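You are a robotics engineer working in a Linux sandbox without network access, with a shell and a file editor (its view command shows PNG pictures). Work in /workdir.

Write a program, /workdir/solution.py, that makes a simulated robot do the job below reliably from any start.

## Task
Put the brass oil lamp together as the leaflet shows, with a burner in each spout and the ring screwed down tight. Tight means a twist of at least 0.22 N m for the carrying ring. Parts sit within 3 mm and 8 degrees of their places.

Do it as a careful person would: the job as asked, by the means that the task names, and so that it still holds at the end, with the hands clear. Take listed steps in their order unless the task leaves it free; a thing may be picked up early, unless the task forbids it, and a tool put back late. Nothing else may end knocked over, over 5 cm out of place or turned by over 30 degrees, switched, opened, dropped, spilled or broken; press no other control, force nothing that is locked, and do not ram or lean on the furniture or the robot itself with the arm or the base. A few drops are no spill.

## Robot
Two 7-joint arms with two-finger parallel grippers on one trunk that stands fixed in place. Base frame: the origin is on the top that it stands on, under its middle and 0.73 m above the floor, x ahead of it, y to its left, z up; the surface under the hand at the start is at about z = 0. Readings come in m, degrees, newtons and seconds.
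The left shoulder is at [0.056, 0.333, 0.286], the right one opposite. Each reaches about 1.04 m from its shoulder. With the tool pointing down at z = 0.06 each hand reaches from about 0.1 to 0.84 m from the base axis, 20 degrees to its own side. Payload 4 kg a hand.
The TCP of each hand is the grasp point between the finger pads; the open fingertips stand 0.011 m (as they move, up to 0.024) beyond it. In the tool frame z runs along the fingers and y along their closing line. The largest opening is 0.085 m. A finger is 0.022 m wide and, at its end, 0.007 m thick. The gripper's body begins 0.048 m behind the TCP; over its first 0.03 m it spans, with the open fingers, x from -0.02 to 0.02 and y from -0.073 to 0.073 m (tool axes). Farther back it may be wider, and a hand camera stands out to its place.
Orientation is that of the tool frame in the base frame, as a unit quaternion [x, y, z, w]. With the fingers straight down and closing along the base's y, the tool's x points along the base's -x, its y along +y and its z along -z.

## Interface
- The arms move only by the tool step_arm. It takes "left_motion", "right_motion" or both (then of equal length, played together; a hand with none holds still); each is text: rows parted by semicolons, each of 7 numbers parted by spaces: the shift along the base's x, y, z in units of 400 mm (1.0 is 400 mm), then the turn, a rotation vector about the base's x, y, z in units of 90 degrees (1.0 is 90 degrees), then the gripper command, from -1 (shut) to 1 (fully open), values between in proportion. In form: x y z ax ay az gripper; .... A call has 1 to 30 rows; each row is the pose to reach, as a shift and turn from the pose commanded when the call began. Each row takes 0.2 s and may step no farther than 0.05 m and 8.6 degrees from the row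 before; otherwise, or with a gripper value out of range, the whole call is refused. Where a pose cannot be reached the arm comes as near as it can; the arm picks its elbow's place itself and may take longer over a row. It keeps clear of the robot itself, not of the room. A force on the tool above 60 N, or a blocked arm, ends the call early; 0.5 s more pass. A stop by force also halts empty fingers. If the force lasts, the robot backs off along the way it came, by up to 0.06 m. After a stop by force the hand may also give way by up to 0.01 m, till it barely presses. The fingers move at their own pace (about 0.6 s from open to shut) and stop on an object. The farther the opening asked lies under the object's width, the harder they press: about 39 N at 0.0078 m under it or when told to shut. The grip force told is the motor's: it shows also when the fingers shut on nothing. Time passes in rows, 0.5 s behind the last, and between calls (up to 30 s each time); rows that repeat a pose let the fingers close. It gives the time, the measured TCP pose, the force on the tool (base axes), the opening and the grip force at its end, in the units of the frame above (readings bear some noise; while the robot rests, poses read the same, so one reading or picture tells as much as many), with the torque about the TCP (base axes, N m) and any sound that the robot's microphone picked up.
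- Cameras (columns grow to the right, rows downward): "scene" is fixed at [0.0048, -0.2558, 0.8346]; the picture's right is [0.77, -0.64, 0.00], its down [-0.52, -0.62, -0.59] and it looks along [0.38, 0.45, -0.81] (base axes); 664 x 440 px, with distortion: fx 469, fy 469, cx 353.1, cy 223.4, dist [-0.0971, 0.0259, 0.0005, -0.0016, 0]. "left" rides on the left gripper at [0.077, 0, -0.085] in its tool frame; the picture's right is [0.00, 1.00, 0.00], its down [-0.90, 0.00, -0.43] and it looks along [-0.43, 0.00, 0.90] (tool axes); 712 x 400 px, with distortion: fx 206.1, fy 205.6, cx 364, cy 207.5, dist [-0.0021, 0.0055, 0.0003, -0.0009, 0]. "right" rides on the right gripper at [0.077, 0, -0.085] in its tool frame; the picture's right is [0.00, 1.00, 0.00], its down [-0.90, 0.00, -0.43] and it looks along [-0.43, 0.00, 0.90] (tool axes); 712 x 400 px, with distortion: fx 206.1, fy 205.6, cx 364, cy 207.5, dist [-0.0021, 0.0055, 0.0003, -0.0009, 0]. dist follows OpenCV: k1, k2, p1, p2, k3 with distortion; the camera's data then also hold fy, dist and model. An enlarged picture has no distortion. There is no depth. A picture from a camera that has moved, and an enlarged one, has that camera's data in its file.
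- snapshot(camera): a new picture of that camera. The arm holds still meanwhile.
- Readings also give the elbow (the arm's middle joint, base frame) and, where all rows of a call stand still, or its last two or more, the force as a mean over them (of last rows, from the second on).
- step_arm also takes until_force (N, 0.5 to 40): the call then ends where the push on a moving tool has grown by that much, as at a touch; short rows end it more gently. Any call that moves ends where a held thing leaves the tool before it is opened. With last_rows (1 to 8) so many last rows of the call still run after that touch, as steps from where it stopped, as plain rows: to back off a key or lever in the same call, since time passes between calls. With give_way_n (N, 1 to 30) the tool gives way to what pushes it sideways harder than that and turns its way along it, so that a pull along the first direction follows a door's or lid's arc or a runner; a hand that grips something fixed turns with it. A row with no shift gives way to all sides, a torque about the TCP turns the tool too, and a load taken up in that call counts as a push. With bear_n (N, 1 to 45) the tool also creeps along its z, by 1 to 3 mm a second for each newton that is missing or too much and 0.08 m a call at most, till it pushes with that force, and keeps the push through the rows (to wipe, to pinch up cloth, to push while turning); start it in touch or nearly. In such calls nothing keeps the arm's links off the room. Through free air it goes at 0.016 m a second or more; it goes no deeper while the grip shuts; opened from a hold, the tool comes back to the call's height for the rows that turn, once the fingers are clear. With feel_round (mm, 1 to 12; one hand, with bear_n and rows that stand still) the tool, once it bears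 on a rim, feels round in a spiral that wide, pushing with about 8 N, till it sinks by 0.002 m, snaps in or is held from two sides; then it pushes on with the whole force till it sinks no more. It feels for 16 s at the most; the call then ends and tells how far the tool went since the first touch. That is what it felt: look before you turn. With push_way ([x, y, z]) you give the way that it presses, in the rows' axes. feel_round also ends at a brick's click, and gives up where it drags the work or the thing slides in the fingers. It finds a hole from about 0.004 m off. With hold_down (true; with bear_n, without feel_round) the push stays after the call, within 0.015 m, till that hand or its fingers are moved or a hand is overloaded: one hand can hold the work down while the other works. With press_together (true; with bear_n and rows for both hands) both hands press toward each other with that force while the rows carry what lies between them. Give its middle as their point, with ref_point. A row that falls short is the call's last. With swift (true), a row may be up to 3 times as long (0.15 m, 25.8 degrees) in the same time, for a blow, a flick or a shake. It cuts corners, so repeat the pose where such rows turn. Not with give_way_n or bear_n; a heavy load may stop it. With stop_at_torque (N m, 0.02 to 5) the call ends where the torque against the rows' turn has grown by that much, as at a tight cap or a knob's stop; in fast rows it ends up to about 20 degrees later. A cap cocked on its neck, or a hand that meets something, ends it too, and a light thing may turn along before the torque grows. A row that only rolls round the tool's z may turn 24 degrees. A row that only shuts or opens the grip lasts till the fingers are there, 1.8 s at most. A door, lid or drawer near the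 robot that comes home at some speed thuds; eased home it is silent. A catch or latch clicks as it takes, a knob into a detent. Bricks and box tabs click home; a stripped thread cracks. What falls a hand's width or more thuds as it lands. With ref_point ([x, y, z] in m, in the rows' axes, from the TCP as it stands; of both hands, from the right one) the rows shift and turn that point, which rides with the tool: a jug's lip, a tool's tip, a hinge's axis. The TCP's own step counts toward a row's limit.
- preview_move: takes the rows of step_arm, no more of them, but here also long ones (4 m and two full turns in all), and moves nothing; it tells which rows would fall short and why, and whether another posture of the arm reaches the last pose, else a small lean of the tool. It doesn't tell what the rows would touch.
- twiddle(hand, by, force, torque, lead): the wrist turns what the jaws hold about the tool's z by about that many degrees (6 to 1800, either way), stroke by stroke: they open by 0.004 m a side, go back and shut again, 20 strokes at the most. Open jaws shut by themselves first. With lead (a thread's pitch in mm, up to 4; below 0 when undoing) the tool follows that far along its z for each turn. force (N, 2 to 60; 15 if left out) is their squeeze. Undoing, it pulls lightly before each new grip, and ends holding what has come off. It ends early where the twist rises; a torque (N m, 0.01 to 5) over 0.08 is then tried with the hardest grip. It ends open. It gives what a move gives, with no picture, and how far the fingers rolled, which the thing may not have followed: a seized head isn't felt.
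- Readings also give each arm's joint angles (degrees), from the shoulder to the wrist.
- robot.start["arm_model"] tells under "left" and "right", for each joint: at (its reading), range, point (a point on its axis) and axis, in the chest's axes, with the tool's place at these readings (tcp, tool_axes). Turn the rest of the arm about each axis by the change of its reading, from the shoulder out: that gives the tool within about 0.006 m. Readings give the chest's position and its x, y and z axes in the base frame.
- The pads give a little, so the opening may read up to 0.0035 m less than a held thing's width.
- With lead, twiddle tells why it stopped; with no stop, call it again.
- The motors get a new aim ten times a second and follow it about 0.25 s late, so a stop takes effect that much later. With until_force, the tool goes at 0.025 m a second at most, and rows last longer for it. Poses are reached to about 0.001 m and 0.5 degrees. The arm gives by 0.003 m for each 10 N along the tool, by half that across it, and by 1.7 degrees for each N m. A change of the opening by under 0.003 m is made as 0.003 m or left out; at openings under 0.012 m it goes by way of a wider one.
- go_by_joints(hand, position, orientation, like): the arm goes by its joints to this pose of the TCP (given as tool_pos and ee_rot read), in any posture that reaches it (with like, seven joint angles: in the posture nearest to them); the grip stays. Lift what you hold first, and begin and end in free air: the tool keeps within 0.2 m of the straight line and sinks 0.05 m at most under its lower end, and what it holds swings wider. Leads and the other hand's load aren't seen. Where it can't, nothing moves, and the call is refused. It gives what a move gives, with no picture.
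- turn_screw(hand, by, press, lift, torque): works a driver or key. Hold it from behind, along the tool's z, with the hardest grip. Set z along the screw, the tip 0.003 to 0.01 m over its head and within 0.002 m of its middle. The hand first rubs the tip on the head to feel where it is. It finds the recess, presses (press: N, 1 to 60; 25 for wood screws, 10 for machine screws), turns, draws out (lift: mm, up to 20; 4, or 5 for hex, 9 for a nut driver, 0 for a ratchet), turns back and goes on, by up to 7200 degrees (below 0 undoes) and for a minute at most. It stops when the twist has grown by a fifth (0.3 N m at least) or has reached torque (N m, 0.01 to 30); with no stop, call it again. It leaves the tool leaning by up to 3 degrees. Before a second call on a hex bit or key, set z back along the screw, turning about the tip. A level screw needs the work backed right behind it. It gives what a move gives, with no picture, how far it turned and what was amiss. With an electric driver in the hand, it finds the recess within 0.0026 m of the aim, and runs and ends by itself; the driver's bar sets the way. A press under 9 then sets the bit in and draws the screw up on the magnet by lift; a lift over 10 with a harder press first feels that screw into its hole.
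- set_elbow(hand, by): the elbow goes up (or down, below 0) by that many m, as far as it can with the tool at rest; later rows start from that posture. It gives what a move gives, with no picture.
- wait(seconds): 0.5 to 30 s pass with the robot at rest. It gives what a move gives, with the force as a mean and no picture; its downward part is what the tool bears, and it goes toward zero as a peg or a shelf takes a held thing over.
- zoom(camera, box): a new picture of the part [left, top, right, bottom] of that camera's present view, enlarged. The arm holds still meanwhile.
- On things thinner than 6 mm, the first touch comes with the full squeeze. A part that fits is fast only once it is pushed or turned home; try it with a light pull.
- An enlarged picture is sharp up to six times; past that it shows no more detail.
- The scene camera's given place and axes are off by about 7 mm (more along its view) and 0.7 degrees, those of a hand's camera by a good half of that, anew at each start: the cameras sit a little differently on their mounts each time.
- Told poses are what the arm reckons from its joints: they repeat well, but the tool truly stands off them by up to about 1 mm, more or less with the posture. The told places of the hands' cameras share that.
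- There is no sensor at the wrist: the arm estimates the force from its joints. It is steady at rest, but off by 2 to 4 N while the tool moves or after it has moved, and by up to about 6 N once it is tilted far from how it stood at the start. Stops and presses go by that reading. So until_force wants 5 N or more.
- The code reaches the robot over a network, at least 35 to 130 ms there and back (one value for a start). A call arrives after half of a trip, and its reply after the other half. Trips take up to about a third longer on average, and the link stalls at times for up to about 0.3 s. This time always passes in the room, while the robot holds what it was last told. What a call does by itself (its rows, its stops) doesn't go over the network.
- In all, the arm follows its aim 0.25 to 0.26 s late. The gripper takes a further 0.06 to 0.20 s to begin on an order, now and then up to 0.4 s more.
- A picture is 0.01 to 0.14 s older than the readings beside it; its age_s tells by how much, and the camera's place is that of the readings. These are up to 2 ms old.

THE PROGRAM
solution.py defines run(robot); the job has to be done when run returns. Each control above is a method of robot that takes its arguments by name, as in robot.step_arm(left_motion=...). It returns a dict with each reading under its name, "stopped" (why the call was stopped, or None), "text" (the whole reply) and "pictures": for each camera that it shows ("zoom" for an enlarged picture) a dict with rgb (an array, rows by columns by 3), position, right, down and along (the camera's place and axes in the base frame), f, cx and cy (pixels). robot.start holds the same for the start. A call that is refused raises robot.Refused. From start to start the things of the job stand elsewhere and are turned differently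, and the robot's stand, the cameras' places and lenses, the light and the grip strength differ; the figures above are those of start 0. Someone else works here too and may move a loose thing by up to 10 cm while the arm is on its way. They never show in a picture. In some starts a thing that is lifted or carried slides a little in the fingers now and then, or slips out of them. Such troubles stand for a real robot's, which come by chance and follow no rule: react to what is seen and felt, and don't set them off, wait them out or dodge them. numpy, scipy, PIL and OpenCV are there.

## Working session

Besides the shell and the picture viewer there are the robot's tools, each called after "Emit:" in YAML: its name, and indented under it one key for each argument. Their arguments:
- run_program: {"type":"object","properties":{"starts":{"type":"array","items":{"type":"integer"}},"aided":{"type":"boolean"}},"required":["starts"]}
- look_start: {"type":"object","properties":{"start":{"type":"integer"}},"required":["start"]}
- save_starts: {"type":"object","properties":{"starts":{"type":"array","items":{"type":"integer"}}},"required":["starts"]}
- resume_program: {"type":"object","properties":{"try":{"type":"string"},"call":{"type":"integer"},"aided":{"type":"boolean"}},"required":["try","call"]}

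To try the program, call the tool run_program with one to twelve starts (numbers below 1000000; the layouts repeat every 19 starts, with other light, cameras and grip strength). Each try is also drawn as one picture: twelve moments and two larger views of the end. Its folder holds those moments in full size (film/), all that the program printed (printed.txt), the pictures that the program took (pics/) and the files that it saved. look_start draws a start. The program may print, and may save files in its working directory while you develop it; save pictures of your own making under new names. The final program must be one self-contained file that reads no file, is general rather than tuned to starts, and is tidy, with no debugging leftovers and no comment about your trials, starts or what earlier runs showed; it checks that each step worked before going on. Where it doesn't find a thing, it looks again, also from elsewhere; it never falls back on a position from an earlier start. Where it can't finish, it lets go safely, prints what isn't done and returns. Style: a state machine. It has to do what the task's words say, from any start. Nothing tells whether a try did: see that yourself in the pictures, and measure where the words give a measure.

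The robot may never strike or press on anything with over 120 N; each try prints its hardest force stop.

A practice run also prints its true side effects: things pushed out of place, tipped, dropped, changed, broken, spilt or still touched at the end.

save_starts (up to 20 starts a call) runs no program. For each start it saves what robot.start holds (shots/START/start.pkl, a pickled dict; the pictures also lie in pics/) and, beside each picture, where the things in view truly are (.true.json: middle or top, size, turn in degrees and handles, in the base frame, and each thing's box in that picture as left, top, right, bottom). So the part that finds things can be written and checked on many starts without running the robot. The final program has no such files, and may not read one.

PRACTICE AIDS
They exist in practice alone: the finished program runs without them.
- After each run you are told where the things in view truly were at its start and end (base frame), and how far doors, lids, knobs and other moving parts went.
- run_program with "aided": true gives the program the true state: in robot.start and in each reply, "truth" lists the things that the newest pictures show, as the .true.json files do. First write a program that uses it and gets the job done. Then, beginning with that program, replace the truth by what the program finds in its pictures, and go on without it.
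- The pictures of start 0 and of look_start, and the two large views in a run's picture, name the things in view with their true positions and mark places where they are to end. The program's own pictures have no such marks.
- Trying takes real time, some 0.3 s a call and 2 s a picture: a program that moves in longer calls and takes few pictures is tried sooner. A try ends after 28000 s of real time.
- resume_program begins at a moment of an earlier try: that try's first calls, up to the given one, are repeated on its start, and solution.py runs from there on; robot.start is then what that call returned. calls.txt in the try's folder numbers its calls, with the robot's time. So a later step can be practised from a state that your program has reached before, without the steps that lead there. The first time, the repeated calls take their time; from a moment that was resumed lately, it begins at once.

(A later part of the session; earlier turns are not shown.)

```bash
cd /workdir && cat src/m3_vision.py src/m2_models.py
```

```text
# ---------------------------------------------------------------- pictures

def ramp(values, low, high):
    return np.clip((values - low) / (high - low), 0, 1)


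def hues(rgb):
    """Red against green, and green against blue, as logarithms."""
    r, g, b = np.moveaxis(np.log(cv2.GaussianBlur(rgb.astype(np.float32), (0, 0), 0.8) + 6), -1, 0)
    return r - g, g - b


def table_hue(rgb):
    """The table is the greenest thing in sight: its hue tells the camera's colour cast."""
    red, yellow = hues(rgb)
    green = red < np.percentile(red, 12) + 0.04
    return float(np.median(red[green])), float(np.median(yellow[green]))


def stuff_masks(rgb, cast):
    """How much each pixel looks like brass, wood and paper, 0 to 1."""
    red, yellow = (hue - table for hue, table in zip(hues(rgb), cast))
    gold = yellow - 0.55 * red
    glint = np.maximum(ramp(rgb[..., 0], 225, 248) * ramp(yellow, 0.0, 0.08) * ramp(red, 0.05, 0.1),
                       ramp(rgb[..., :2].min(-1), 238, 250))
    return dict(brass=np.maximum(ramp(gold, 0.2, 0.42) * ramp(red, 0.02, 0.1), glint),
                wood=ramp(red, 0.25, 0.35), paper=ramp(gold, -0.04, -0.1))


class View:
    """An enlarged picture with the pose of its camera.  doubt: how far that pose may be off, against other views."""

    def __init__(self, picture, mount, cast, doubt=0.2 * MM):
        self.rgb = picture["rgb"].astype(np.float32)
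        self.masks = stuff_masks(self.rgb, cast)
        self.f, self.centre = picture["f"], np.array([picture["cx"], picture["cy"]])
        self.size = np.array(self.rgb.shape[1::-1])
        axes = np.array([picture[k] for k in ("right", "down", "along")]).T
        self.told = pose(picture["position"], Rotation.from_matrix(axes).as_matrix())
        self.doubt = doubt
        self.tool, self.blockers = None, []
        self.remount(mount)

    def remount(self, mount):
        self.mount, self.camera = mount, self.told @ mount

    @property
    def eye(self):
        return self.camera[:3, 3]

    def project(self, points):
        local = (points - self.eye) @ self.camera[:3, :3]
        return self.centre + self.f * local[..., :2] / np.maximum(local[..., 2:], 1e-3)

    def rays(self, pixels):
        flat = (np.asarray(pixels, float) - self.centre) / self.f
        return np.insert(flat, 2, 1, axis=-1) @ self.camera[:3, :3].T

    def shows(self, pixels, border=0):
        return ((pixels >= border) & (pixels <= self.size - 1 - border)).all(-1)

    def scale(self, point):
        """Pixels per m at that point."""
        return self.f / max((point - self.eye) @ self.camera[:3, 2], 1e-3)


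def visible_edges(view, body, others=(), creases=True, spacing=4.0):
    """The body's edges as the view shows them: points, pixels, outward normals, is-outline."""
    points, tangents, first, second = np.moveaxis(body.model.edges, 1, 0)
    eye = carry(inverse(body.pose), view.eye)
    sight = eye - points
    front1, front2 = np.einsum("ij,ij->i", first, sight) > 0, np.einsum("ij,ij->i", second, sight) > 0
    outline = front1 != front2
    sharp = front1 & front2 & (np.einsum("ij,ij->i", first, second) < 0.3) & creases
    keep = np.flatnonzero(outline | sharp)
    world = carry(body.pose, points[keep])
    pixels = view.project(world)
    inside = view.shows(pixels, 3)
    keep, world, pixels = keep[inside], world[inside], pixels[inside]
    if len(keep):
        free = ~body.model.hides(points[keep], eye)
        keep, world, pixels = keep[free], world[free], pixels[free]
        few = thinned(pixels, spacing)
        for other in [*others, *view.blockers]:
            few = few[~other.hides(world[few], view.eye)]
        keep, world, pixels = keep[few], world[few], pixels[few]
    axes = body.pose[:3, :3].T
    along = view.project(world + tangents[keep] @ axes * 1e-4) - pixels
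    normals = unit(along[:, ::-1] * [1, -1])
    outward = view.project(world + (first[keep] + second[keep]) @ axes * 1e-4) - pixels
    normals *= np.where(np.einsum("ij,ij->i", normals, outward) < 0, -1, 1)[:, None]
    return world, pixels, normals, outline[keep], keep


@dataclass
class Matches:
    """For each edge point: how its pixel moves with the body, and the edges that the picture offers."""
    slopes: np.ndarray
    offsets: np.ndarray
    scores: np.ndarray
    outline: np.ndarray
    scale: float


def match_edges(view, body, reach, others=()):
    """Searches along the normals of the predicted edges, reach m to either side."""
    scale = view.scale(body.middle)
    creases = reach * scale < 12 or reach < 1.5 * MM
    world, pixels, normals, outline, keep = visible_edges(view, body, others, creases)
    if len(world) < 4:
        return Matches(np.zeros((0, 6)), np.zeros((0, 4)), np.zeros((0, 4)), np.zeros(0, bool), scale)
    span = int(np.clip(reach * scale, 3, 90)) + 4
    steps = np.arange(-span, span + 0.25, 0.5)
    lines = pixels[:, None] + steps[:, None] * normals[:, None]
    aside = (normals[:, ::-1] * [1, -1])[:, None]

    def sample(image):
        return np.mean([cv2.remap(image, (lines + k * aside).astype(np.float32), None, cv2.INTER_LINEAR,
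                                  borderMode=cv2.BORDER_REPLICATE) for k in (-1.2, 0, 1.2)], axis=0)

    colour, stuff = sample(view.rgb), sample(view.masks[body.model.stuff])
    change = np.linalg.norm(ndimage.gaussian_filter1d(colour, 1.6, axis=1, order=1), axis=2)
    level = ndimage.uniform_filter1d(colour.mean(2), 9, axis=1) + 30
    peak = np.zeros(change.shape, bool)
    peak[:, 8:-8] = ((change >= np.roll(change, 1, 1)) & (change > np.roll(change, -1, 1)))[:, 8:-8]
    stuff = ndimage.uniform_filter1d(stuff, 5, axis=1)
    inner, outer = np.roll(stuff, 5, 1), np.roll(stuff, -5, 1)
    kind = 0.25 * np.maximum(inner, outer) * creases + outline[:, None] * np.maximum(inner - outer, 0)
    score = ramp(change / level, 0.004, 0.03) * kind * peak * view.shows(lines, 2)
    best = np.argsort(-score, axis=1)[:, :4]
    before, at, after = (np.take_along_axis(change, np.clip(best + k, 0, len(steps) - 1), 1) for k in (-1, 0, 1))
    offsets = steps[best] + 0.25 * (after - before) / np.maximum(2 * at - before - after, 1e-6)
    local = (world - view.eye) @ view.camera[:3, :3]
    pull = np.c_[normals, -np.einsum("ij,ij->i", normals, local[:, :2]) / local[:, 2]] * view.f / local[:, 2:]
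    pull = pull @ view.camera[:3, :3].T @ body.pose[:3, :3]
    slopes = np.c_[pull, np.cross(carry(inverse(body.pose), world), pull)]
    out = Matches(slopes, offsets, np.take_along_axis(score, best, 1), outline, scale)
    out.keep = keep
    return out


def solve_matches(matches, slopes, reach, stiffness, pull):
    """Step that brings the predicted edges onto the pictured ones, against a spring."""
    offsets, scores = (np.concatenate([getattr(m, k) for m in matches]) for k in ("offsets", "scores"))
    scale = np.concatenate([np.full(len(m.scores), m.scale) for m in matches])
    slopes = np.concatenate(slopes)
    step = np.zeros(len(pull))
    for width in np.geomspace(reach, reach / 4, 7):
        width = np.maximum(width * scale, 1.0)[:, None]
        misses = offsets - (slopes @ step)[:, None]
        likely = scores * np.exp(-0.5 * (misses / width) ** 2)
        weights = likely * likely.max(1, keepdims=True) / (likely.sum(1, keepdims=True) + 1e-6) / (4 + width ** 2)
        information = (slopes * weights.sum(1)[:, None]).T @ slopes + stiffness
        step = np.linalg.solve(information, slopes.T @ (weights * offsets).sum(1) + pull)
    return step


def agreement(matches):
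    """Share of the predicted outline that has a pictured edge right on it."""
    hits = [((np.abs(m.offsets) < max(1.5, 0.3 * MM * m.scale)) & (m.scores > 0.05)).any(1)[m.outline] for m in matches]
    hits = np.concatenate(hits)
    return hits.mean() if len(hits) >= 12 else 0.0


def leeway(shifts, turns):
    """How far a fit may stray: along three axes (mm) and about them (degrees)."""
    return np.r_[np.multiply(shifts, np.ones(3)) * MM, np.radians(turns) * np.ones(3)]


LOOSE, FIXED = leeway(15, 20), leeway(0.001, 0.0001)
ON_TABLE = leeway((20, 20, 1), (0.01, 0.01, 10))
FIRM, SLIPPED = leeway((0.6, 0.8, 0.6), (0.4, 1.0, 0.4)), leeway((0.7, 0.8, 4), (1, 8, 1))
LOST, FAIR, SURE = 0.45, 0.6, 0.82
SWELL = 0.2 * MM


def fit_pose(views, body, reach, slack=None, others=(), frame=None, sway=None):
    """Moves the body onto its edges in the views, straying by about slack in the frame.  Also gives the agreement.

    Each view may show the body a little aside, a little larger or smaller, and with swollen edges.
    With sway, the views come from one camera, whose mount may be off by about so much and is corrected too.
    """
    slack = (ON_TABLE if body.model.stands else LOOSE) if slack is None else slack
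    frame = pose(body.middle) if frame is None else frame
    ways = [np.c_[view.camera[:3, :2], (body.middle - view.eye) / body.model.radius] for view in views]
    doubts = np.ravel([(view.doubt, view.doubt, SWELL, SWELL) for view in views])
    stiffness = np.diag(np.r_[slack, FIXED if sway is None else sway, doubts] ** -2.0)
    home, change, offsets = inverse(frame) @ body.pose, np.eye(4), np.zeros((len(views), 4))

    def matched(reach):
        return [match_edges(view, Body(body.model, shifted(frame @ change @ home, way @ offset[:3])), reach, others)
                for view, way, offset in zip(views, ways, offsets)]

    for now in np.geomspace(reach, 0.5 * MM, 3 + int(np.log2(reach / MM + 1) * 1.5)):
        matches, slopes, back = matched(now), [], inverse(frame @ change @ home)
        for k, (view, match) in enumerate(zip(views, matches)):
            own = np.zeros((len(match.slopes), len(views), 4))
            own[:, k] = np.c_[match.slopes[:, :3] @ back[:3, :3] @ ways[k], match.outline * match.scale]
            slopes.append(np.c_[match.slopes @ adjoint(back @ frame), -match.slopes @ adjoint(back @ view.camera),
                                own.reshape(-1, offsets.size)])
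        strayed = np.r_[step_of(change), step_of(views[0].mount) * (sway is not None), offsets.ravel()]
        step = solve_matches(matches, slopes, now, stiffness, -stiffness @ strayed)
        change, offsets = twist(step[:6]) @ change, offsets + step[12:].reshape(-1, 4) * (1, 1, 1, 0)
        for view in views if sway is not None else ():
            view.remount(view.mount @ twist(step[6:12]))
    return Body(body.model, frame @ change @ home), agreement(matched(0.5 * MM))


def best_fit(views, guesses, reach, slack=None, others=(), frame=None, enough=SURE):
    """Tries the guesses in turn until one fits well."""
    fits = []
    for guess in guesses:
        fits.append(fit_pose(views, guess, reach, slack, others, frame))
        if fits[-1][1] > enough:
            break
    return max(fits, key=lambda fit: fit[1])


def fit_load(view, load, pinch, rng):
    """Fits a held part, which may have slid down or swung about the pinch, whose y is the closing line."""
    seen, agrees = fit_pose([view], load, 2 * MM, FIRM, frame=pinch)
    if agrees > 0.78:
        return seen, agrees
    frame = pinch @ turn("y", np.degrees(np.arctan2(-pinch[2, 0], -pinch[2, 2])))
    slips = [pose((rng.normal() * MM, 0, spread * rng.uniform(-3, 16) * MM)) @ turn("y", spread * rng.normal() * 18)
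             for spread in np.linspace(0.3, 1, 40)]
    slid, better = best_fit([view], [Body(load.model, frame @ slip @ inverse(frame) @ load.pose) for slip in slips],
                            3 * MM, SLIPPED, frame=frame)
    before, after = (carry(body.pose, load.model.sparse) for body in (seen, slid))
    shown = np.linalg.norm(np.cross(after - before, unit(before - view.eye)), axis=1).max()
    log("   slip?", "%.2f %.2f shown %.1f" % (agrees, better, shown * 1e3))
    return (slid, better) if better > max(agrees + 0.15, FAIR) and shown > 1.5 * MM else (seen, agrees)


def brass_share(views, body, others, slack=0.0):
    """How much of the body shows as brass, where it has nothing before it and no other brass behind; nan if unseen."""
    points = carry(body.pose, body.model.sparse)
    points, hits = points[::1 + len(points) // 150], []
    for view in views:
        shown = view.shows(view.project(points), 4)
        for other in [*others, *view.blockers]:
            beyond = 2 if other in others and other.model.stuff == "brass" else 1
            shown[shown] = ~other.hides(view.eye + beyond * (points[shown] - view.eye), view.eye)
        columns, rows = view.project(points[shown]).round().astype(int).T
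        size = 5 + 2 * int(slack * view.scale(body.middle))
        hits += list(cv2.dilate(view.masks["brass"], np.ones((size, size), np.uint8))[rows, columns] > 0.4)
    return np.mean(hits) if len(hits) > 0.3 * len(points) else np.nan


# ---------------------------------------------------------------- finding things

TABLE_AREA = np.array([[0.02, -0.62], [0.78, 0.62]])


def silhouette(view, bodies):
    mask = np.zeros(view.size[::-1], np.uint8)
    for body in bodies:
        for piece in (piece for solid in body.model.solids for piece in solid.pieces()):
            pixels = view.project(carry(body.pose, piece)).clip(-2e4, 2e4)
            cv2.fillConvexPoly(mask, cv2.convexHull(np.round(pixels).astype(np.int32)), 1)
    return mask


class Evidence:
    """For each view, how far every pixel lies from stuff that the known bodies do not account for."""

    def __init__(self, views, stuff, known):
        self.views, self.gaps = views, []
        for view in views:
            carried = [blocker for blocker in view.blockers if isinstance(blocker, Body)]
            covered = cv2.dilate(silhouette(view, [*known, *carried]), np.ones((7, 7), np.uint8)) > 0
            seen = view.masks[stuff] > 0.4
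            gaps = cv2.distanceTransform((~seen | covered).astype(np.uint8), cv2.DIST_L2, 3) * view.eye[2] / view.f
            gaps[covered & seen] = gaps[[0, -1]] = gaps[:, [0, -1]] = -1
            self.gaps.append(np.minimum(gaps, 1).astype(np.float32))

    def at(self, points, tolerance):
        """How well the views bear out stuff at these points, 0 to 1.  It takes two views to be sure."""
        total = count = 0
        for view, gaps in zip(self.views, self.gaps):
            pixels = (view.project(points) + 0.5).clip(0, view.size - 1).astype(np.int32)
            gap = gaps[pixels[..., 1], pixels[..., 0]]
            total, count = total + (gap >= 0) / (1 + np.square(gap / tolerance)), count + (gap >= 0)
        return (total + 0.3 * np.maximum(2 - count, 0)) / np.maximum(count, 2)

    def seeds(self, model, count, area, rng):
        """Random resting poses that put some point of the model where the stuff is seen: axes and places."""
        tilts = rng.uniform(0, 180, count) * (rng.random(count) < (0 if model.stands else 0.8))
        spins = rng.uniform(0, 360, (2, count))
        axes = Rotation.from_euler("ZYZ", np.c_[spins[0], tilts, spins[1]], degrees=True).as_matrix()
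        points = rng.permutation(model.sparse)[:64] @ np.swapaxes(axes, 1, 2)
        anchors = points[np.arange(count), rng.integers(64, size=count)]
        lifts = 0 if model.stands else rng.choice([0, 0.008, 0.016], count) - points[..., 2].min(1)
        heights, spots = anchors[:, 2] + lifts, np.full((count, 3), -1.0)
        for k, (view, gaps) in enumerate(zip(self.views, self.gaps)):
            rays = view.rays(np.argwhere(gaps == 0)[:, ::-1])
            rays = rays[within(view.eye - view.eye[2] * rays / rays[:, 2:], area + [[-0.05], [0.05]])]
            if len(rays):
                own = slice(k, None, len(self.views))
                rays = rng.choice(rays, len(spots[own]))
                spots[own] = view.eye + rays * ((heights[own] - view.eye[2]) / rays[:, 2])[:, None]
        good = within(spots - anchors, area) & (self.at(spots, 4 * MM) > 0.7)
        return axes[good], (spots - anchors)[good]


def within(points, area):
    return ((points[..., :2] > area[0]) & (points[..., :2] < area[1])).all(-1)


def varied_best(scores, kinds, penalty):
    """Order of falling score, where each further one of a kind counts for less."""
    order = np.argsort(-scores)
    kinds = np.unique(kinds[order], axis=0, return_inverse=True)[1].ravel()
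    by_kind = np.argsort(kinds, kind="stable")
    ranks = np.empty(len(order))
    ranks[by_kind] = np.arange(len(order)) - np.searchsorted(kinds[by_kind], kinds[by_kind])
    return order[np.argsort(penalty * np.log1p(ranks) - scores[order])]


def likely_poses(evidence, model, area, rng):
    """Poses that lie best within the evidence, by random search."""
    axes, places = evidence.seeds(model, 30000, area, rng)
    if not len(axes):
        return []
    samples = rng.permutation(model.sparse)[:100]
    free = np.array([1, 1, 0, 0, 0, 1]) if model.stands else np.ones(6)

    def scored(axes, places, count, tolerance):
        points = samples[:count] @ np.swapaxes(axes, -1, -2) + places[..., None, :]
        scores = evidence.at(points, tolerance).mean(-1)
        if model.beside is not None:
            scores -= 0.5 * evidence.at(model.beside @ np.swapaxes(axes, -1, -2) + places[..., None, :], 2 * MM).mean(-1)
        return scores + 20 * np.minimum(points[..., 2].min(-1) + 3 * MM, 0)

    scores = scored(axes, places, 24, 0.15 * model.radius)
    for keep, spread in zip(np.geomspace(500, 50, 12).astype(int), np.geomspace(0.15, 0.03, 12)):
        kinds = np.c_[(places + axes @ model.middle)[:, :2] / 0.05, axes[:, :, 2] * 1.2].round()
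        order = varied_best(scores, kinds, 0.04)[:keep]
        axes, places = axes[order], places[order]
        steps = rng.normal(size=(len(axes), 10, 6)) * free * spread * np.repeat([0.7 * model.radius, 1.3], 3)
        steps[:, 0] = 0
        turned = Rotation.from_rotvec(steps[..., 3:].reshape(-1, 3)).as_matrix().reshape(-1, 10, 3, 3) @ axes[:, None]
        moved = places[:, None] + steps[..., :3] + (axes[:, None] - turned) @ model.middle
        scores = scored(turned, moved, 40 if keep > 150 else 100, max(spread * model.radius, 1.5 * MM))
        best = np.arange(len(axes)), scores.argmax(1)
        axes, places, scores = turned[best], moved[best], scores[best]
    return [Body(model, pose(places[k], axes[k])) for k in np.argsort(-scores)]


def misfit(body, other):
    """How far, at most, the one body's surface lies from the other's."""
    return other.distance(carry(body.pose, body.model.sparse)).max()


def around(body, reach):
    return body.middle[:2] + [[-reach], [reach]]


def best_match(model, evidence, known, rng, area):
    fits, tried = [(None, 0)], []
    for guess in likely_poses(evidence, model, area, rng):
        if len(fits) > 10 or fits[-1][1] > SURE:
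            break
        if all(misfit(guess, other) > 0.12 * model.radius for other in tried):
            body, agrees = fit_pose(evidence.views, guess, 0.02 * model.radius ** 0.5, others=known)
            cover = evidence.at(carry(body.pose, model.sparse), 2 * MM).mean()
            if DEBUG: print('   ', model.name, body.middle * 1e3, '%.0f' % tilt_of(body.pose), '%.2f %.2f' % (agrees, cover))
            tried += [guess, body]
            fits.append((body, agrees * ramp(cover, 0.3, 0.45)))
    return max(fits, key=lambda fit: fit[1])


def find(model, views, known, rng, area=TABLE_AREA):
    """The best match for one more thing of this model in the views, or None."""
    evidence = Evidence(views, model.stuff, known)
    fits = [best_match(model, evidence, known, rng, area)]
    if 0 < fits[0][1] < SURE:
        fits.append(best_match(model, evidence, known, rng, around(fits[0][0], 0.5 * model.radius + 0.015)))
    body, agrees = max(fits, key=lambda fit: fit[1])
    return body if agrees > 0.5 else None


DEBUG = False


# ---------------------------------------------------------------- the things of the job (mm)

QUARTERS = [turn("z", 90 * k) for k in range(4)]
HALVES = QUARTERS[::2]

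SHAPES = dict(
    foot=[(0, 0), (62, 0), (62, 5), (52, 6), (47, 16), (18, 31), (10, 41), (15, 44.5), (9, 50), (17, 68), (10, 88), (16, 93), (16, 100), (4, 100), (4, 207), (3.8, 207.3), (3.8, 220.5), (3.2, 222), (0, 222)],
    font=[(4.5, 0), (14.5, 0), (15, 3), (26, 12.7), (26, 31.4), (23.8, 37), (19, 40.5), (22, 43), (22, 46), (4.5, 46)],
    arm=[(24, 11), (47.5, 13.4), (59, 17.7), (59, 28), (24, 28)],
    spout=[(0, 15), (4.5, 15), (9.5, 20.5), (9.5, 34), (6, 34), (5, 32.5), (5, 22), (0, 22)],
    burner=[(0, 0), (2.7, 0), (4.5, 2.6), (4.5, 10), (8, 10), (8, 12.3), (7, 13), (7, 23.6), (8, 24.6), (8, 26.3), (2.8, 28), (0, 28)],
    dome=[(4.5, 0), (23, 0), (23, 1.5), (18.3, 9.6), (8, 15), (12, 20), (12, 33), (8, 37), (11, 40), (4.5, 40)],
    hub=[(4.5, 0), (13, 0), (13, 2.5), (12, 3.5), (12, 19), (13, 20), (13, 24), (4.5, 24)],
    shield=[(0, 1), (16, 8.2), (24, 27), (24, 45), (10, 42), (0, 48), (-10, 42), (-24, 45), (-24, 27), (-16, 8.2)],
    socket=[(4.2, 0), (11, 0), (11, 4), (9, 6), (9, 19), (4.6, 23.4), (0, 24), (0, 16), (4.2, 16)],
    loop=[(13, -4), (21, -4), (21, 4), (13, 4)],
    branch=[(10, 12), (30, 7), (46.4, 17.6), (63.5, 17.6)],
    fontx=[(5, 66.5)], shadex=[(0.8, 63.6), (2.5, 0)], ringx=[(42, 0)],
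)


def build(s):
    path = [(x, 0, z) for x, z in s["branch"]]
    return dict(
        foot=Model("foot", [Solid(s["foot"])], 0, stands=True),
        font=Model("font", [Solid(s["font"])] + [Solid(s["arm"], s["fontx"][0][0], q) for q in QUARTERS]
                   + [Solid(s["spout"], None, q @ pose((s["fontx"][0][1] * MM, 0, 0))) for q in QUARTERS], 4),
        burner=Model("burner", [Solid(s["burner"]), bar((0, 0, 27.5), (0, 0, 34), 2.7, seen=False)], 0, 0.5 * MM),
        dome=Model("dome", [Solid(s["dome"])], 0),
        shade=Model("shade holder", [Solid(s["hub"])]
                    + [Solid(s["shield"], s["shadex"][0][0], h @ pose((s["shadex"][0][1] * MM, 0, 0)) @ turn("z", 90)) for h in HALVES]
                    + [bar(a, b, s["shadex"][1][0], h) for h in HALVES for a, b in zip(path, path[1:])], 2),
        ring=Model("ring", [Solid(s["socket"]), Solid(s["loop"], None, pose((0, 0, s["ringx"][0][0] * MM)) @ turn("x", 90))], 2))



M = build(SHAPES)
FOOT, FONT, BURNER, DOME, SHADE, RING = M.values()

# Each part's height on the foot (a burner's: on the font), and how far it slides on to get there, in m.
ROD_TOP, THREAD_LENGTH, SPOUT_REACH = 0.222, 0.015, 0.0665
STACK = {part: (height, ROD_TOP - height) for part, height in ((FONT, 0.1), (DOME, 0.146), (SHADE, 0.186), (RING, 0.21))}
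STACK[BURNER] = (0.024, 0.01)


def board(name, pegs):
    return Model(name, [block((-125, 125), (-80, 80), (0, 16))]
                 + [bar((x, y, 15), (x, y, 26), 3.2, seen=False) for x, y in pegs], 2, 3 * MM, "wood", True)


BURNER_BOARD = board("burner board", [(60, 0), (-70, -50)])
PEGGED_BOARD = board("pegged board", [(85, 0), (-30, 0)])
LEAFLET = Model("leaflet", [Solid([(-96, 0), (-93, 0), (55, 263), (52, 265)], 210),
                            Solid([(-90, 0), (96, 0), (96, 4), (54, 255)], 208, seen=False)], 1, 4 * MM, "paper", True,
                beside=np.array([(-110, y, 0) for y in range(-210, 211, 35)]
                                + [(-96 + 0.56 * z, y, z) for y in (-228, 228) for z in range(0, 160, 30)]) * MM)
MAST = Body(Model("mast", [bar((0, 0, 0), (0, 0, 100), 52), block((-40, 35), (-100, 100), (70, 130)),
                           bar((0, 0, 0), (0, 0, 900), 30)], gap=20 * MM), np.eye(4))
PEDESTALS = [Body(Model("arm", [bar((0, 0, 0), (0, 0, 220), 49), bar((0, 0, 180), (0, 0, 335), 75)], gap=20 * MM),
                  pose((0.06, y, 0))) for y in (-0.33, 0.33)]
LIMB = Model("limb", [bar((0, 0, -50), (0, 0, 400), 75)], gap=20 * MM)
ANYTHING = Body(Model("anything", [block((100, 800), (-600, 600), (0, 270))], gap=50 * MM), np.eye(4))
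ROOM = Model("room", [bar((0, 0, -300), (0, 0, 0), 170)], gap=50 * MM)
```

```bash
cd /workdir && cat src/m9_dev.py src/main_dev.py dev.py fake.py lg mk.sh tr.py; ls runs | tail -20
```

```text
import pickle, sys, time, traceback, glob, io, os
np.set_printoptions(precision=2, suppress=True, linewidth=200)
STOP = False
PICS, TAG, CELL, T0, CALLS, MARKS = [], [""], [], time.time(), [0], {}
def log(*a): print("%6.1f %4d %3d" % (CELL[0].readings["time_s"] if CELL else 0, time.time() - T0, CALLS[0]), *a, flush=True)
def fmt(T):
    s = step_of(T); return "%s mm %s deg" % (s[:3] * 1e3, np.degrees(s[3:]))
def record(arm, picture):
    jpg = cv2.imencode(".jpg", picture["rgb"], [cv2.IMWRITE_JPEG_QUALITY, 96, cv2.IMWRITE_JPEG_SAMPLING_FACTOR, cv2.IMWRITE_JPEG_SAMPLING_FACTOR_444])[1]
    PICS.append(dict(picture, rgb=jpg, hand=arm.hand, tool=arm.tool, width=float(arm.reading("width")), truth=arm.cell.readings.get("truth"),
                     name=TAG[0], mount=arm.mount, cast=arm.cast, time=arm.cell.readings["time_s"], held=arm.held and (arm.held.model.name, arm.load.pose),
                     bodies=[(b.model.name, b.pose.copy()) for b in arm.cell.obstacles()]))
MODELS = {m.name: m for m in [*M.values(), BURNER_BOARD, PEGGED_BOARD, LEAFLET]}
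class Saver(pickle.Pickler):
    def persistent_id(self, o):
        if isinstance(o, Model): return o.name
        if isinstance(o, View): return "view"
        if CELL and o is CELL[0].robot: return "robot"
        if CELL and o is CELL[0].readings: return "readings"
        if isinstance(o, type) and o.__name__ in ("Job", "Cell", "Arm", "Body", "Plan", "Seat", "Hold"): return "class " + o.__name__
class Loader(pickle.Unpickler):
    robot = None
    def persistent_load(self, k):
        if k.startswith("class "): return globals()[k[6:]]
        return {"view": None, "robot": self.robot, "readings": dict(self.robot.start) if self.robot else {}}.get(k, MODELS.get(k))
def checkpoint(job, state):
    f = io.BytesIO(); Saver(f).dump(job)
    r = job.cell.readings
    MARKS[CALLS[0], state.name] = (f.getvalue(), r["time_s"], {k: v for k, v in r.items() if k not in ("pictures", "truth", "text")})
def restore(blob, robot=None):
    l = Loader(io.BytesIO(blob)); l.robot = robot; return l.load()
class Counted:
    def __init__(self, robot): self._r = robot; self.start = robot.start; self.Refused = robot.Refused
    def __getattr__(self, k):
        def call(**a):
            CALLS[0] += 1; return getattr(self._r, k)(**a)
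        return call
def developed(work):
    def run(robot):
        sys.stdout = open("log.txt", "w", buffering=1)
        robot = Counted(robot); job, state = Job(robot), State.CLEAR
        try:
            if robot.start["time_s"] > 0:
                name, CALLS[0], state = open("/workdir/resume.txt").read().split(); CALLS[0] = int(CALLS[0])
                blob, t, r = pickle.load(open(f"/workdir/runs/{name}/marks.pkl", "rb"))[CALLS[0], state]
                job, state = restore(blob, robot), State[state]; job.views = []
                for k, v in Job(robot).__dict__.items(): job.__dict__.setdefault(k, v)
                job.cell.readings = {**r, **robot.start}; print("resumed", name, t, robot.start["time_s"])
            CELL.append(job.cell); work(job, state)
            print("end t=%d mounted=%d tight=%s troubles=%s" % (job.cell.readings["time_s"], len(job.cell.mounted), job.tight, job.troubles), file=sys.__stdout__)
        except Exception: traceback.print_exc(file=sys.stdout); print("CRASH", traceback.format_exc()[-300:], file=sys.__stdout__)
        finally:
            pickle.dump(PICS, open("views.pkl", "wb")); pickle.dump(MARKS, open("marks.pkl", "wb"))
    return run

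@developed
def run(job, state):
    job.run(state)
from lib import *
import pickle
from PIL import Image
from mont import mont
np.set_printoptions(precision=2,suppress=True,linewidth=170)
def load(run):
    V=pickle.load(open(f"runs/{run}/views.pkl","rb"))
    for v in V:
        if v["rgb"].ndim<3: v["rgb"]=cv2.imdecode(v["rgb"],1)
    return V
def draw(view,bodies,z=1,others=()):
    im=cv2.resize(view.rgb.astype('u1'),None,fx=z,fy=z,interpolation=cv2.INTER_CUBIC)
    for b in bodies:
        e=visible_edges(view,b,[o for o in [*bodies,*others] if o is not b])
        for p,o in zip(e[1],e[3]): cv2.circle(im,tuple(np.round(((p+0.5)*z-0.5)*16).astype(int)),12,(255,0,0) if o else (0,80,255),-1,cv2.LINE_AA,4)
    return Image.fromarray(im)
NAMES={'lamp foot':'foot','lamp font':'font','wick burner':'burner','font dome':'dome','shade holder':'shade','carrying ring':'ring'}
def truth_of(v,key,near=None):
    c=[t for t in v['truth'] if NAMES.get(t['name'])==key]
    if near is not None: c.sort(key=lambda t:np.linalg.norm(np.array(t['centre'])-near))
    return c[0]
def guess(model,t,views,reach=4*MM,verbose=False):
    """pose from truth (centre,tilt) by trying tilt directions"""
    best=None
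    for az in (range(0,360,20) if t['tilt']>3 else [0]):
      for spin in ([0] if model.folds==0 else range(0,360//model.folds,30) if t['tilt']>3 else [t['yaw']]):
        T=turn('z',az)@turn('y',t['tilt'])@turn('z',spin);T[:3,3]=np.array(t['centre'])-T[:3,:3]@model.middle
        b=Body(model,T);pts=carry(T,model.sparse);s=0
        for v in views:
            p=v.project(pts);ok=v.shows(p);p=p[ok].astype(int);s+=cv2.GaussianBlur(v.masks['brass'],(0,0),5)[p[:,1],p[:,0]].sum()
        best=(best or [])+[(s,b)]
    best.sort(key=lambda x:-x[0])
    r=[fit_pose(views,b,reach) for s,b in best[:4]]
    return max(r,key=lambda x:x[1])

def views_of(V,mounts=None,casts=None,doubt=0.2*MM):
    casts=casts or {}
    return [View(v,(mounts or {}).get(v['hand'],np.eye(4)),casts.get(v['hand'],(-0.12,0.12)),doubt) for v in V]
def calibrated(V,M):
    mounts={};casts={}
    for h in HANDS:
        P=[v for v in V if v['hand']==h and v['name']=='pano'];C=[v for v in V if v['hand']==h and v['name']=='cal']
        if not C: continue
        casts[h]=table_hue((P or C)[0]['rgb']);t=truth_of(C[0],'foot')['centre']
        mounts[h]=fit_mount(views_of(C,None,casts),Body(M['foot'],pose((*t[:2],0))))[0]
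    return mounts,casts

import lib
def sets(runs,key):
    """(views, body, others) for each closely viewed thing of this kind"""
    out=[]
    for run in runs:
        V=load(run)
        for tag in sorted({v['name'] for v in V if v['name'].endswith(M[key].name) and v['name'][0].isdigit()}):
            P=[v for v in V if v['name']==tag]
            vs=[]
            for v in P:
                w=View(v,v['mount'],v['cast'],0.4*MM);w.blockers=[Hand(v['tool'],v['width'])];vs.append(w)
            models={m.name:m for m in [*M.values(),BURNER_BOARD,PEGGED_BOARD,LEAFLET]}
            bodies=[Body(models[n],T) for n,T in V[-1]['bodies'] if n in models]
            aim=vs[-1].eye+unit(vs[-1].rays(vs[-1].size/2))*0.2
            b=min((b for b in bodies if b.model is M[key]),key=lambda b:sum(np.linalg.norm(w.project(b.middle)-w.size/2) for w in vs))
            out.append([vs,b,[o for o in bodies if o is not b],run,truth_of(V[0],key,b.middle) if any(NAMES.get(t['name'])==key for t in V[0]['truth']) else None])
    return out
def crop(view,b,size=330,others=(),over=True):
    c=view.project(b.middle);r=b.model.radius*view.scale(b.middle)*1.15;z=size/(2*r)
    im=draw(view,[b] if over else [],z,others)
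    x,y=(c+0.5)*z
    return im.crop((int(x-size/2),int(y-size/2),int(x+size/2),int(y+size/2)))
RUNS=['017_start0','017_start3','017_start4','017_start16']
def mark(run,call,state):
    blob,t,r=pickle.load(open(f'runs/{run}/marks.pkl','rb'))[call,state]
    j=restore(blob);j.cell.readings=r;j.views=[];return j
def view_of(v,doubt=0.2*MM):
    w=View(v,v['mount'],v['cast'],doubt);w.blockers=[Hand(v['tool'],v['width'])]
    if v['held']: w.blockers.append(Body(MODELS[v['held'][0]],v['held'][1]))
    return w
def bodies_of(v): return [Body(MODELS[n],T) for n,T in v['bodies'] if n in MODELS]
def sheet(ims,cols,path='/tmp/a.png'):
    ims=[np.array(i) for i in ims];h=max(i.shape[0] for i in ims);w=max(i.shape[1] for i in ims)
    out=np.zeros((h*(-(-len(ims)//cols)),w*cols,3),'u1')
    for k,i in enumerate(ims): out[k//cols*h:k//cols*h+i.shape[0],k%cols*w:k%cols*w+i.shape[1]]=i
    Image.fromarray(out).save(path)
"""kinematic dry run of the whole job from the first CHOOSE of a run"""
from dev import *
import lib,sys,time,collections
class Fake:
    class Refused(Exception): pass
    def __init__(s,r): s.r=dict(r);s.start=s.r;s.job=None
    def put(s,hand,q,T=None):
        F,pl,_=linkage(hand,q[None]);T=F[0] if T is None else T
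        s.r.update({f'{hand}_joint angles':q,f'{hand}_tool_pos':T[:3,3]-s.job.cell.arms[hand].bias,f'{hand}_ee_rot':Rotation.from_matrix(T[:3,:3]).as_quat(),f'{hand}_elbow':pl[0,3]})
    def step_arm(s,**a):
        hand='left' if 'left_motion' in a else 'right';arm=s.job.cell.arms[hand];T=arm.tool
        rows=np.array([r.split() for r in a[hand+'_motion'].split(';')],float)
        tools=[pose(T[:3,3]+r[:3]*.4,Rotation.from_rotvec(r[3:6]*90,degrees=True).as_matrix()@T[:3,:3]) for r in rows]
        for p,q in zip([T]+tools,tools):
            l,g=apart(p,q);assert l<0.05 and g<8.6 or 1 and print('LONG ROW',l,g) is None
        path=through([T,T]+tools,between,3);tr=track(hand,arm.reading('joint angles'),path[None])[0]
        bad=np.flatnonzero(np.isnan(tr[3:,0]));k=bad[0]+2 if len(bad) else len(tr)-1
        if arm.held: STAT['carry rows']+=len(rows);STAT['top']=max(STAT['top'],int(path[:,2,3].max()*1e3))
        if not a.get('until_force') and len(rows)>2:
            c=clearance(path[::2],arm.balls(),arm.obstacles())
            if c.min()<min(c[0],c[-1],0)-2*MM: print('COLLISION',TAG[0],c.min(),c[0],c[-1]);STAT['collision']+=1
        s.put(hand,tr[k] if np.isfinite(tr[k,0]) else arm.reading('joint angles'),path[k])
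        w=(rows[-1,6]+1)/2*WIDEST
        s.r[hand+'_width']=w if w>1e-4 else s.job.move.hold.width*MM-MM
        s.r['time_s']+=0.5+0.2*len(rows)
        return dict(s.r,stopped=None)
    def go_by_joints(s,hand,position,orientation,like):
        STAT['jump held' if s.job.cell.arms[hand].held else 'jump']+=1
        s.put(hand,np.array(like),pose(position,Rotation.from_quat(orientation).as_matrix()));s.r['time_s']+=7;return dict(s.r,stopped=None)
STAT=collections.Counter()
class Dummy:
    def __init__(s,arm): s.eye=(arm.tool@LENS)[:3,3]
Arm.look=lambda s,*a,**k:Dummy(s)
Cell.check_surroundings=lambda *a:None
Cell.follow_part=lambda *a:None
Cell.follow_lamp=lambda *a:np.eye(4)
Cell.inspect=lambda s,part:s.close_views(s.use_for(part),part,2)
Cell.read_lamp=lambda s,arm:s.close_views(arm,s.foot,3)
Cell.survey=lambda s,x:[(s.use(a.hand).rise(),[a.travel(shifted(pointing(180),(x,y*a.side,HIGH))) for x,y in STATIONS]) for a in sorted(s.arms.values(),key=lambda arm:arm is not s.active)]
Job.see_load=lambda s:True
Job.sighting_poses=lambda s,h,f:[h]
lib.fit_pose=lambda views,body,*a,**k:(body,1.0)
def lower(s,h,step): s.arm.slide(shifted(s.arm.tool,UP*(max(h,5*MM if s.screwing else 0)-s.height())),0.01,until_force=7)
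Job.lower=lower
def screw(s):
    arm=s.arm;print('ring wrist',round(arm.wrist));s.tight=True;s.cell.mounted[-1].pose=s.move.seat.pose;arm.set_opening(RING_OPENING);arm.back_out(0.07);return State.CHECK
Job.screw=screw
def dry(run,seed=0,scene=None):
    keys=[k for k in pickle.load(open(f'runs/{run}/marks.pkl','rb')) if k[1]=='CHOOSE']
    j=mark(run,*keys[0]);f=Fake(j.cell.readings);f.job=j;j.cell.robot=f;j.cell.rng=np.random.default_rng(seed)
    for k,v in Cell(f).__dict__.items(): j.cell.__dict__.setdefault(k,v)
    for k,v in Job(f).__dict__.items(): j.__dict__.setdefault(k,v)
    for a in j.cell.arms.values():
        for k,v in Arm(j.cell,a.hand).__dict__.items(): a.__dict__.setdefault(k,v)
    # settle rough poses onto the truth
    V=pickle.load(open(f'runs/{run}/views.pkl','rb'))
    for b in j.cell.loose:
        if b.model is BURNER and V[0]['truth']:
            t=truth_of(V[0],'burner',b.middle);R=turn('z',j.cell.rng.uniform(0,360))@turn('y',t['tilt'])
            b.pose=shifted(R,np.array(t['centre'])-R[:3,:3]@BURNER.middle)
    if scene: scene(j)
    lib.CELL[:]=[j.cell];STAT.clear();out=sys.stdout;t=time.time();lib.checkpoint=lambda *a:None
    sys.stdout=open(f'/tmp/dry_{run}_{seed}.txt','w')
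    try: j.run(State.CHOOSE)
    finally: sys.stdout.close();sys.stdout=out
    print(run,seed,'%ds real %ds sim'%(time.time()-t,f.r['time_s']),len(j.cell.mounted),dict(STAT),j.troubles,flush=True)
if __name__=='__main__':
    for a in sys.argv[1:]:
        run,_,seed=a.partition(':');dry(run,int(seed or 0))
#!/bin/sh
# lg RUN [grep-v pattern]
d=$(ls -d runs/$1* | tail -1); grep -v -E "${2:-travel|== PLAN|at grip|stopped: touch|  grip }" $d/log.txt | sed 's/np.float64//g; s/  */ /g' | cut -c1-${W:-170}
#!/bin/sh
./build.sh; cat lib.py src/main_dev.py > solution.py; python3 -c "import ast;ast.parse(open('solution.py').read())"
import pickle,sys
V=pickle.load(open(f'runs/{sys.argv[1]}/views.pkl','rb'));key=sys.argv[2];t0,t1=map(float,sys.argv[3:5]);last=None
for k,v in enumerate(V):
    if not t0<=v['time']<=t1: continue
    s=' '.join('%s/%d'%(','.join('%d'%(c*1e3) for c in t['centre']),t['tilt']) for t in v['truth'] or [] if key in t['name'] and 'board' not in t['name'])
    if s!=last: print(k,v['time'],v['name'],v['hand'][0],'held' if v['held'] else '',s)
    last=s
029_start9
030_start1
030_start10
030_start11
030_start2
030_start3
030_start6
030_start7
030_start8
031_start0
032_start0
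032_start1
033_start1
033_start10
033_start11
033_start12
033_start17
033_start2
033_start3
033_start7
```

```bash
cd /workdir && for n in 12 2; do echo "#### $n"; grep -E "TROUBLE|plan |grip |seat cost|slip" runs/033_start$n/log.txt | sed 's/np.float64//g; s/  */ /g' | cut -c1-190 | tail -42; done
```

```text
#### 12
 991.7 1394 540 grip ring 43 cost 3.9 right gap [4.28 3.05] [121. 0. 3. 8. 110. 216.] cover 0.57
 991.7 1395 540 grip ring 43 cost 4.1 right gap [3.97 2.74] [120. 1. 3. -8. 256. 226.] cover 0.60
 991.7 1398 540 grip ring 19 cost 4.6 right gap [2.75 3.91] [111. 1. 4. 1. 175. 163.] cover 0.85
 991.7 1399 540 grip ring 19 cost 4.6 right gap [2.77 4.24] [-111. 0. 4. 1. -25. 123.] cover 0.81
 991.7 1401 540 grip ring 19 cost 4.6 right gap [2.75 3.83] [-112. 0. 4. 1. 394. 220.] cover 0.83
 991.7 1402 540 grip ring 19 cost 4.6 right gap [2.74 3.8 ] [111. 1. 4. 1. 202. 161.] cover 0.86
 991.7 1403 540 plan ring False left 12.4 [160. -20. 0.] 0
1025.7 1423 542 TROUBLE no free route for the left arm
1077.7 1483 578 grip ring 43 cost 17.1 left gap [2.64 3.56] [ 72. 0. 4. -7. 250. 319.] cover 0.70
1077.7 1484 578 grip ring 43 cost 18.7 left gap [2.51 4.9 ] [ 75. 0. 4. -7. 152. 287.] cover 0.71
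1077.7 1486 578 grip ring 43 cost 12.6 left gap [2.43 5.48] [-73. 1. 4. -8. 299. 240.] cover 0.70
1077.7 1487 578 grip ring 43 cost 18.6 left gap [2.79 4.92] [ 74. 0. 4. -7. 155. 260.] cover 0.68
1077.7 1490 578 grip ring 19 cost 95.5 right gap [-1.83 1.04] [-30. 0. 4. 5. 348. 249.] cover 0.61
1077.7 1491 578 grip ring 19 cost 84.1 left gap [-2.41 1.08] [-69. 1. 3. 5. 326. 270.] cover 0.65
1077.7 1493 578 grip ring 19 cost 92.0 right gap [-0.79 1.55] [ 30. 1. 3. 7. 187. 291.] cover 0.37
1077.7 1494 578 grip ring 19 cost 89.1 right gap [-0.98 1.27] [-30. 0. 3. 7. 68. 163.] cover 0.43
1077.7 1496 578 grip ring 43 cost 34.5 right gap [4.79 2.38] [ 33. 1. 3. 8. 221. 293.] cover 0.65
1077.7 1498 578 grip ring 43 cost 20.4 left gap [4.99 2.36] [-33. 0. 3. 8. 51. 88.] cover 0.65
1077.7 1499 578 grip ring 43 cost 14.9 left gap [4.98 1.49] [ 32. 1. 4. 7. 123. 56.] cover 0.75
1077.7 1500 578 grip ring 43 cost 20.5 left gap [4.98 2.45] [-33. 0. 3. 8. 10. 104.] cover 0.64
1077.7 1503 578 grip ring 19 cost 76.7 right gap [-0.25 5. ] [ 33. 1. 4. 7. 191. 267.] cover 0.47
1077.7 1504 578 grip ring 19 cost 62.3 left gap [-0.15 3.69] [ 31. 1. 4. 7. 120. 97.] cover 0.41
1077.7 1506 578 grip ring 19 cost 57.6 left gap [-0.09 3.78] [ 31. 1. 4. 7. 243. 315.] cover 0.40
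1077.7 1507 578 grip ring 19 cost 64.5 left gap [-0.41 3.65] [ 31. 1. 5. 7. 93. 115.] cover 0.51
1077.7 1509 578 grip ring 43 cost 34.5 right gap [4.99 2.18] [-37. 0. 3. 8. 344. 262.] cover 0.68
1077.7 1510 578 grip ring 43 cost 34.5 right gap [4.46 2.63] [ 37. 1. 3. 8. 148. 232.] cover 0.63
1077.7 1511 578 grip ring 43 cost 35.5 right gap [5. 2.78] [ 36. 1. 3. 8. 182. 314.] cover 0.60
1077.7 1512 578 grip ring 43 cost 34.5 right gap [4.98 2.23] [-36. 0. 3. 8. 52. 61.] cover 0.67
1077.7 1514 578 grip ring 19 cost 67.6 right gap [0.43 4.97] [-37. 0. 2. 6. 350. 270.] cover 0.39
1077.7 1515 578 grip ring 19 cost 67.5 right gap [0.46 4.89] [-38. 0. 2. 6. 333. 320.] cover 0.39
1077.7 1517 578 grip ring 19 cost 64.8 right gap [1.01 5.94] [ 36. 1. 2. 6. 151. 312.] cover 0.27
1077.7 1519 578 grip ring 19 cost 65.8 right gap [0.67 5.23] [ 37. 1. 2. 6. 127. 253.] cover 0.36
1077.7 1521 578 grip ring 43 cost 3.9 right gap [3.81 2.86] [119. 1. 3. -8. 249. 243.] cover 0.60
1077.7 1523 578 grip ring 43 cost 3.9 right gap [3.77 2.81] [121. 0. 3. 8. 187. 88.] cover 0.60
1077.7 1524 578 grip ring 43 cost 4.0 right gap [3.87 2.91] [120. 0. 3. 8. 238. 190.] cover 0.59
1077.7 1526 578 grip ring 43 cost 3.9 right gap [4.01 3.05] [-121. 0. 3. -8. 314. 202.] cover 0.58
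1077.7 1528 578 grip ring 19 cost 4.6 right gap [2.74 3.74] [-110. 0. 4. 2. 375. 143.] cover 0.87
1077.7 1529 578 grip ring 19 cost 4.7 right gap [2.75 3.91] [-110. 0. 4. 2. 351. 236.] cover 0.86
1077.7 1531 578 grip ring 19 cost 4.7 right gap [2.76 3.99] [111. 1. 4. 1. 205. 254.] cover 0.83
1077.7 1532 578 grip ring 19 cost 4.7 right gap [2.72 3.48] [-113. 0. 4. 1. 55. 86.] cover 0.83
1077.7 1533 578 plan ring False left 12.6 [160. -20. 0.] 0
1111.7 1553 580 TROUBLE no free route for the left arm
#### 2
 610.3 766 306 grip burner 16 cost 26.7 left gap [1.9 3.71] [-98. 0. 4. -5. 284. 246.] cover 0.75
 610.3 768 306 grip burner 16 cost 41.5 right gap [1.04 2.3 ] [-86. 1. 2. 3. 271. -9.] cover 0.50
 610.3 769 306 grip burner 16 cost 44.6 right gap [1.8 6. ] [ 91. 0. 2. 7. 91. 274.] cover 0.40
 610.3 772 306 grip burner 16 cost 107.8 right gap [-9.57 5.66] [-58. 1. 4. -4. 247. 263.] cover 0.69
 610.3 773 306 grip burner 16 cost 106.6 right gap [-9.34 5.06] [ 56. 0. 3. -6. 63. 140.] cover 0.52
 610.3 775 306 grip burner 16 cost 109.6 left gap [-9.83 4.78] [ 60. 0. 5. -4. 68. 124.] cover 0.84
 610.3 776 306 grip burner 16 cost 119.5 left gap [-11.39 3.05] [ 48. 0. 8. -6. 69. 244.] cover 0.82
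 610.3 778 306 grip burner 16 cost 5.7 right gap [3.66 2.41] [ 82. 1. 3. -5. 104. 353.] cover 0.73
 610.3 780 306 grip burner 16 cost 4.5 left gap [3.65 3.45] [-98. 0. 3. -3. 286. 160.] cover 0.76
 610.3 780 306 plan burner True left 12.3 [412.47 -50.72 125.13] 0
 657.6 812 318 at grip [-0.75 -0.53 0.03] mm [-0.02 0.25 -0.25] deg [ 1.8 -0.2 0.2]
 661.4 817 321 seat cost 2.4 [412.47 -50.72 125.13]
 683.5 850 332 slip? 0.70 0.75 shown 0.3
 713.1 879 345 grip burner 16 cost 6.3 right gap [2.71 3.59] [ 84. 1. 4. -5. 106. 301.] cover 0.82
 713.1 879 345 plan burner True right 6.3 [330.04 -4.3 124.78] 0
 724.6 888 352 at grip [-0.03 -0.46 -0.35] mm [ 0.07 -0.07 -0.18] deg [-0.2 0.2 -1.1]
 728.4 893 355 seat cost 1.6 [283.92 -86.25 124.86]
 767.0 941 379 grip burner 16 cost 1.5 right gap [4.2 3.5] [ 15. 1. 5. 2. 143. 301.] cover 0.76
 767.0 941 379 plan burner True right 1.5 [331.83 -2.37 124.57] 0
 777.6 949 386 at grip [ 0.34 -0.11 0.03] mm [0.36 0.34 0.19] deg [ 0. -1.1 -0.5]
 781.2 955 389 slip? 0.66 0.82 shown 0.4
 781.2 955 389 seat cost 0.6 [331.83 -2.37 124.57]
 823.3 1005 414 grip burner 16 cost 2.5 right gap [4.19 3.41] [ 42. 0. 5. 6. 345. 23.] cover 0.83
 823.3 1005 414 plan burner True right 2.5 [ 365.9 -132.48 124.88] 0
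 840.0 1017 423 at grip [-0.25 -0.32 0.34] mm [-0.12 0.01 -0.16] deg [-2.4 1.5 1.2]
 843.8 1021 426 seat cost 0.6 [ 365.9 -132.48 124.88]
 883.3 1066 446 grip dome 24 cost 0.0 left gap [4.48 4.7 ] [ -0. 1. 11. 0. 228. 116.] cover 1.00
 883.3 1066 446 plan dome True left 0.0 [348.89 -67.16 145.64] 0
 896.2 1076 453 at grip [-0.56 0.29 -0.26] mm [-0.03 0.07 0.04] deg [-0.1 1.5 0.3]
 900.0 1082 456 seat cost 0.7 [348.89 -67.16 145.64]
1046.0 1333 548 grip shade holder 26 cost 0.5 right gap [3.88 5.51] [ 0. 1. 9. -0. 308. 103.] cover 0.81
1046.0 1333 548 plan shade holder True right 0.5 [348.35 -67.84 187.18] 0
1064.1 1348 557 at grip [ 0.11 0.12 -0.04] mm [ 0.18 0.14 -0.25] deg [ 1. -0.6 -0.5]
1067.9 1353 560 seat cost 0.5 [348.35 -67.84 187.18]
1207.4 1602 652 grip ring 43 cost 4.4 right gap [2.18 6. ] [ 45. 0. 3. -8. 162. 260.] cover 0.69
1207.4 1602 652 plan ring False right 4.4 [ 400. -480. 0.] 0
1223.4 1615 661 at grip [0.06 0.03 0.07] mm [ 0.23 -0.21 0.04] deg [ 0.4 -1.6 -1.2]
1227.2 1620 664 seat cost 1.6 [ 400. -480. 0.]
1254.6 1652 679 grip ring 8 cost 0.2 right gap [3.69 6. ] [ 0. 1. 13. 0. 123. 0.] cover 1.00
1254.6 1652 679 plan ring True right 0.2 [348.12 -68.11 210.57] 0
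1267.5 1663 686 at grip [-0.4 0.39 -0.13] mm [0.15 0.15 0.26] deg [-0.6 0.3 -1.3]
1271.3 1668 689 seat cost 1.5 [348.12 -68.11 210.57]
```

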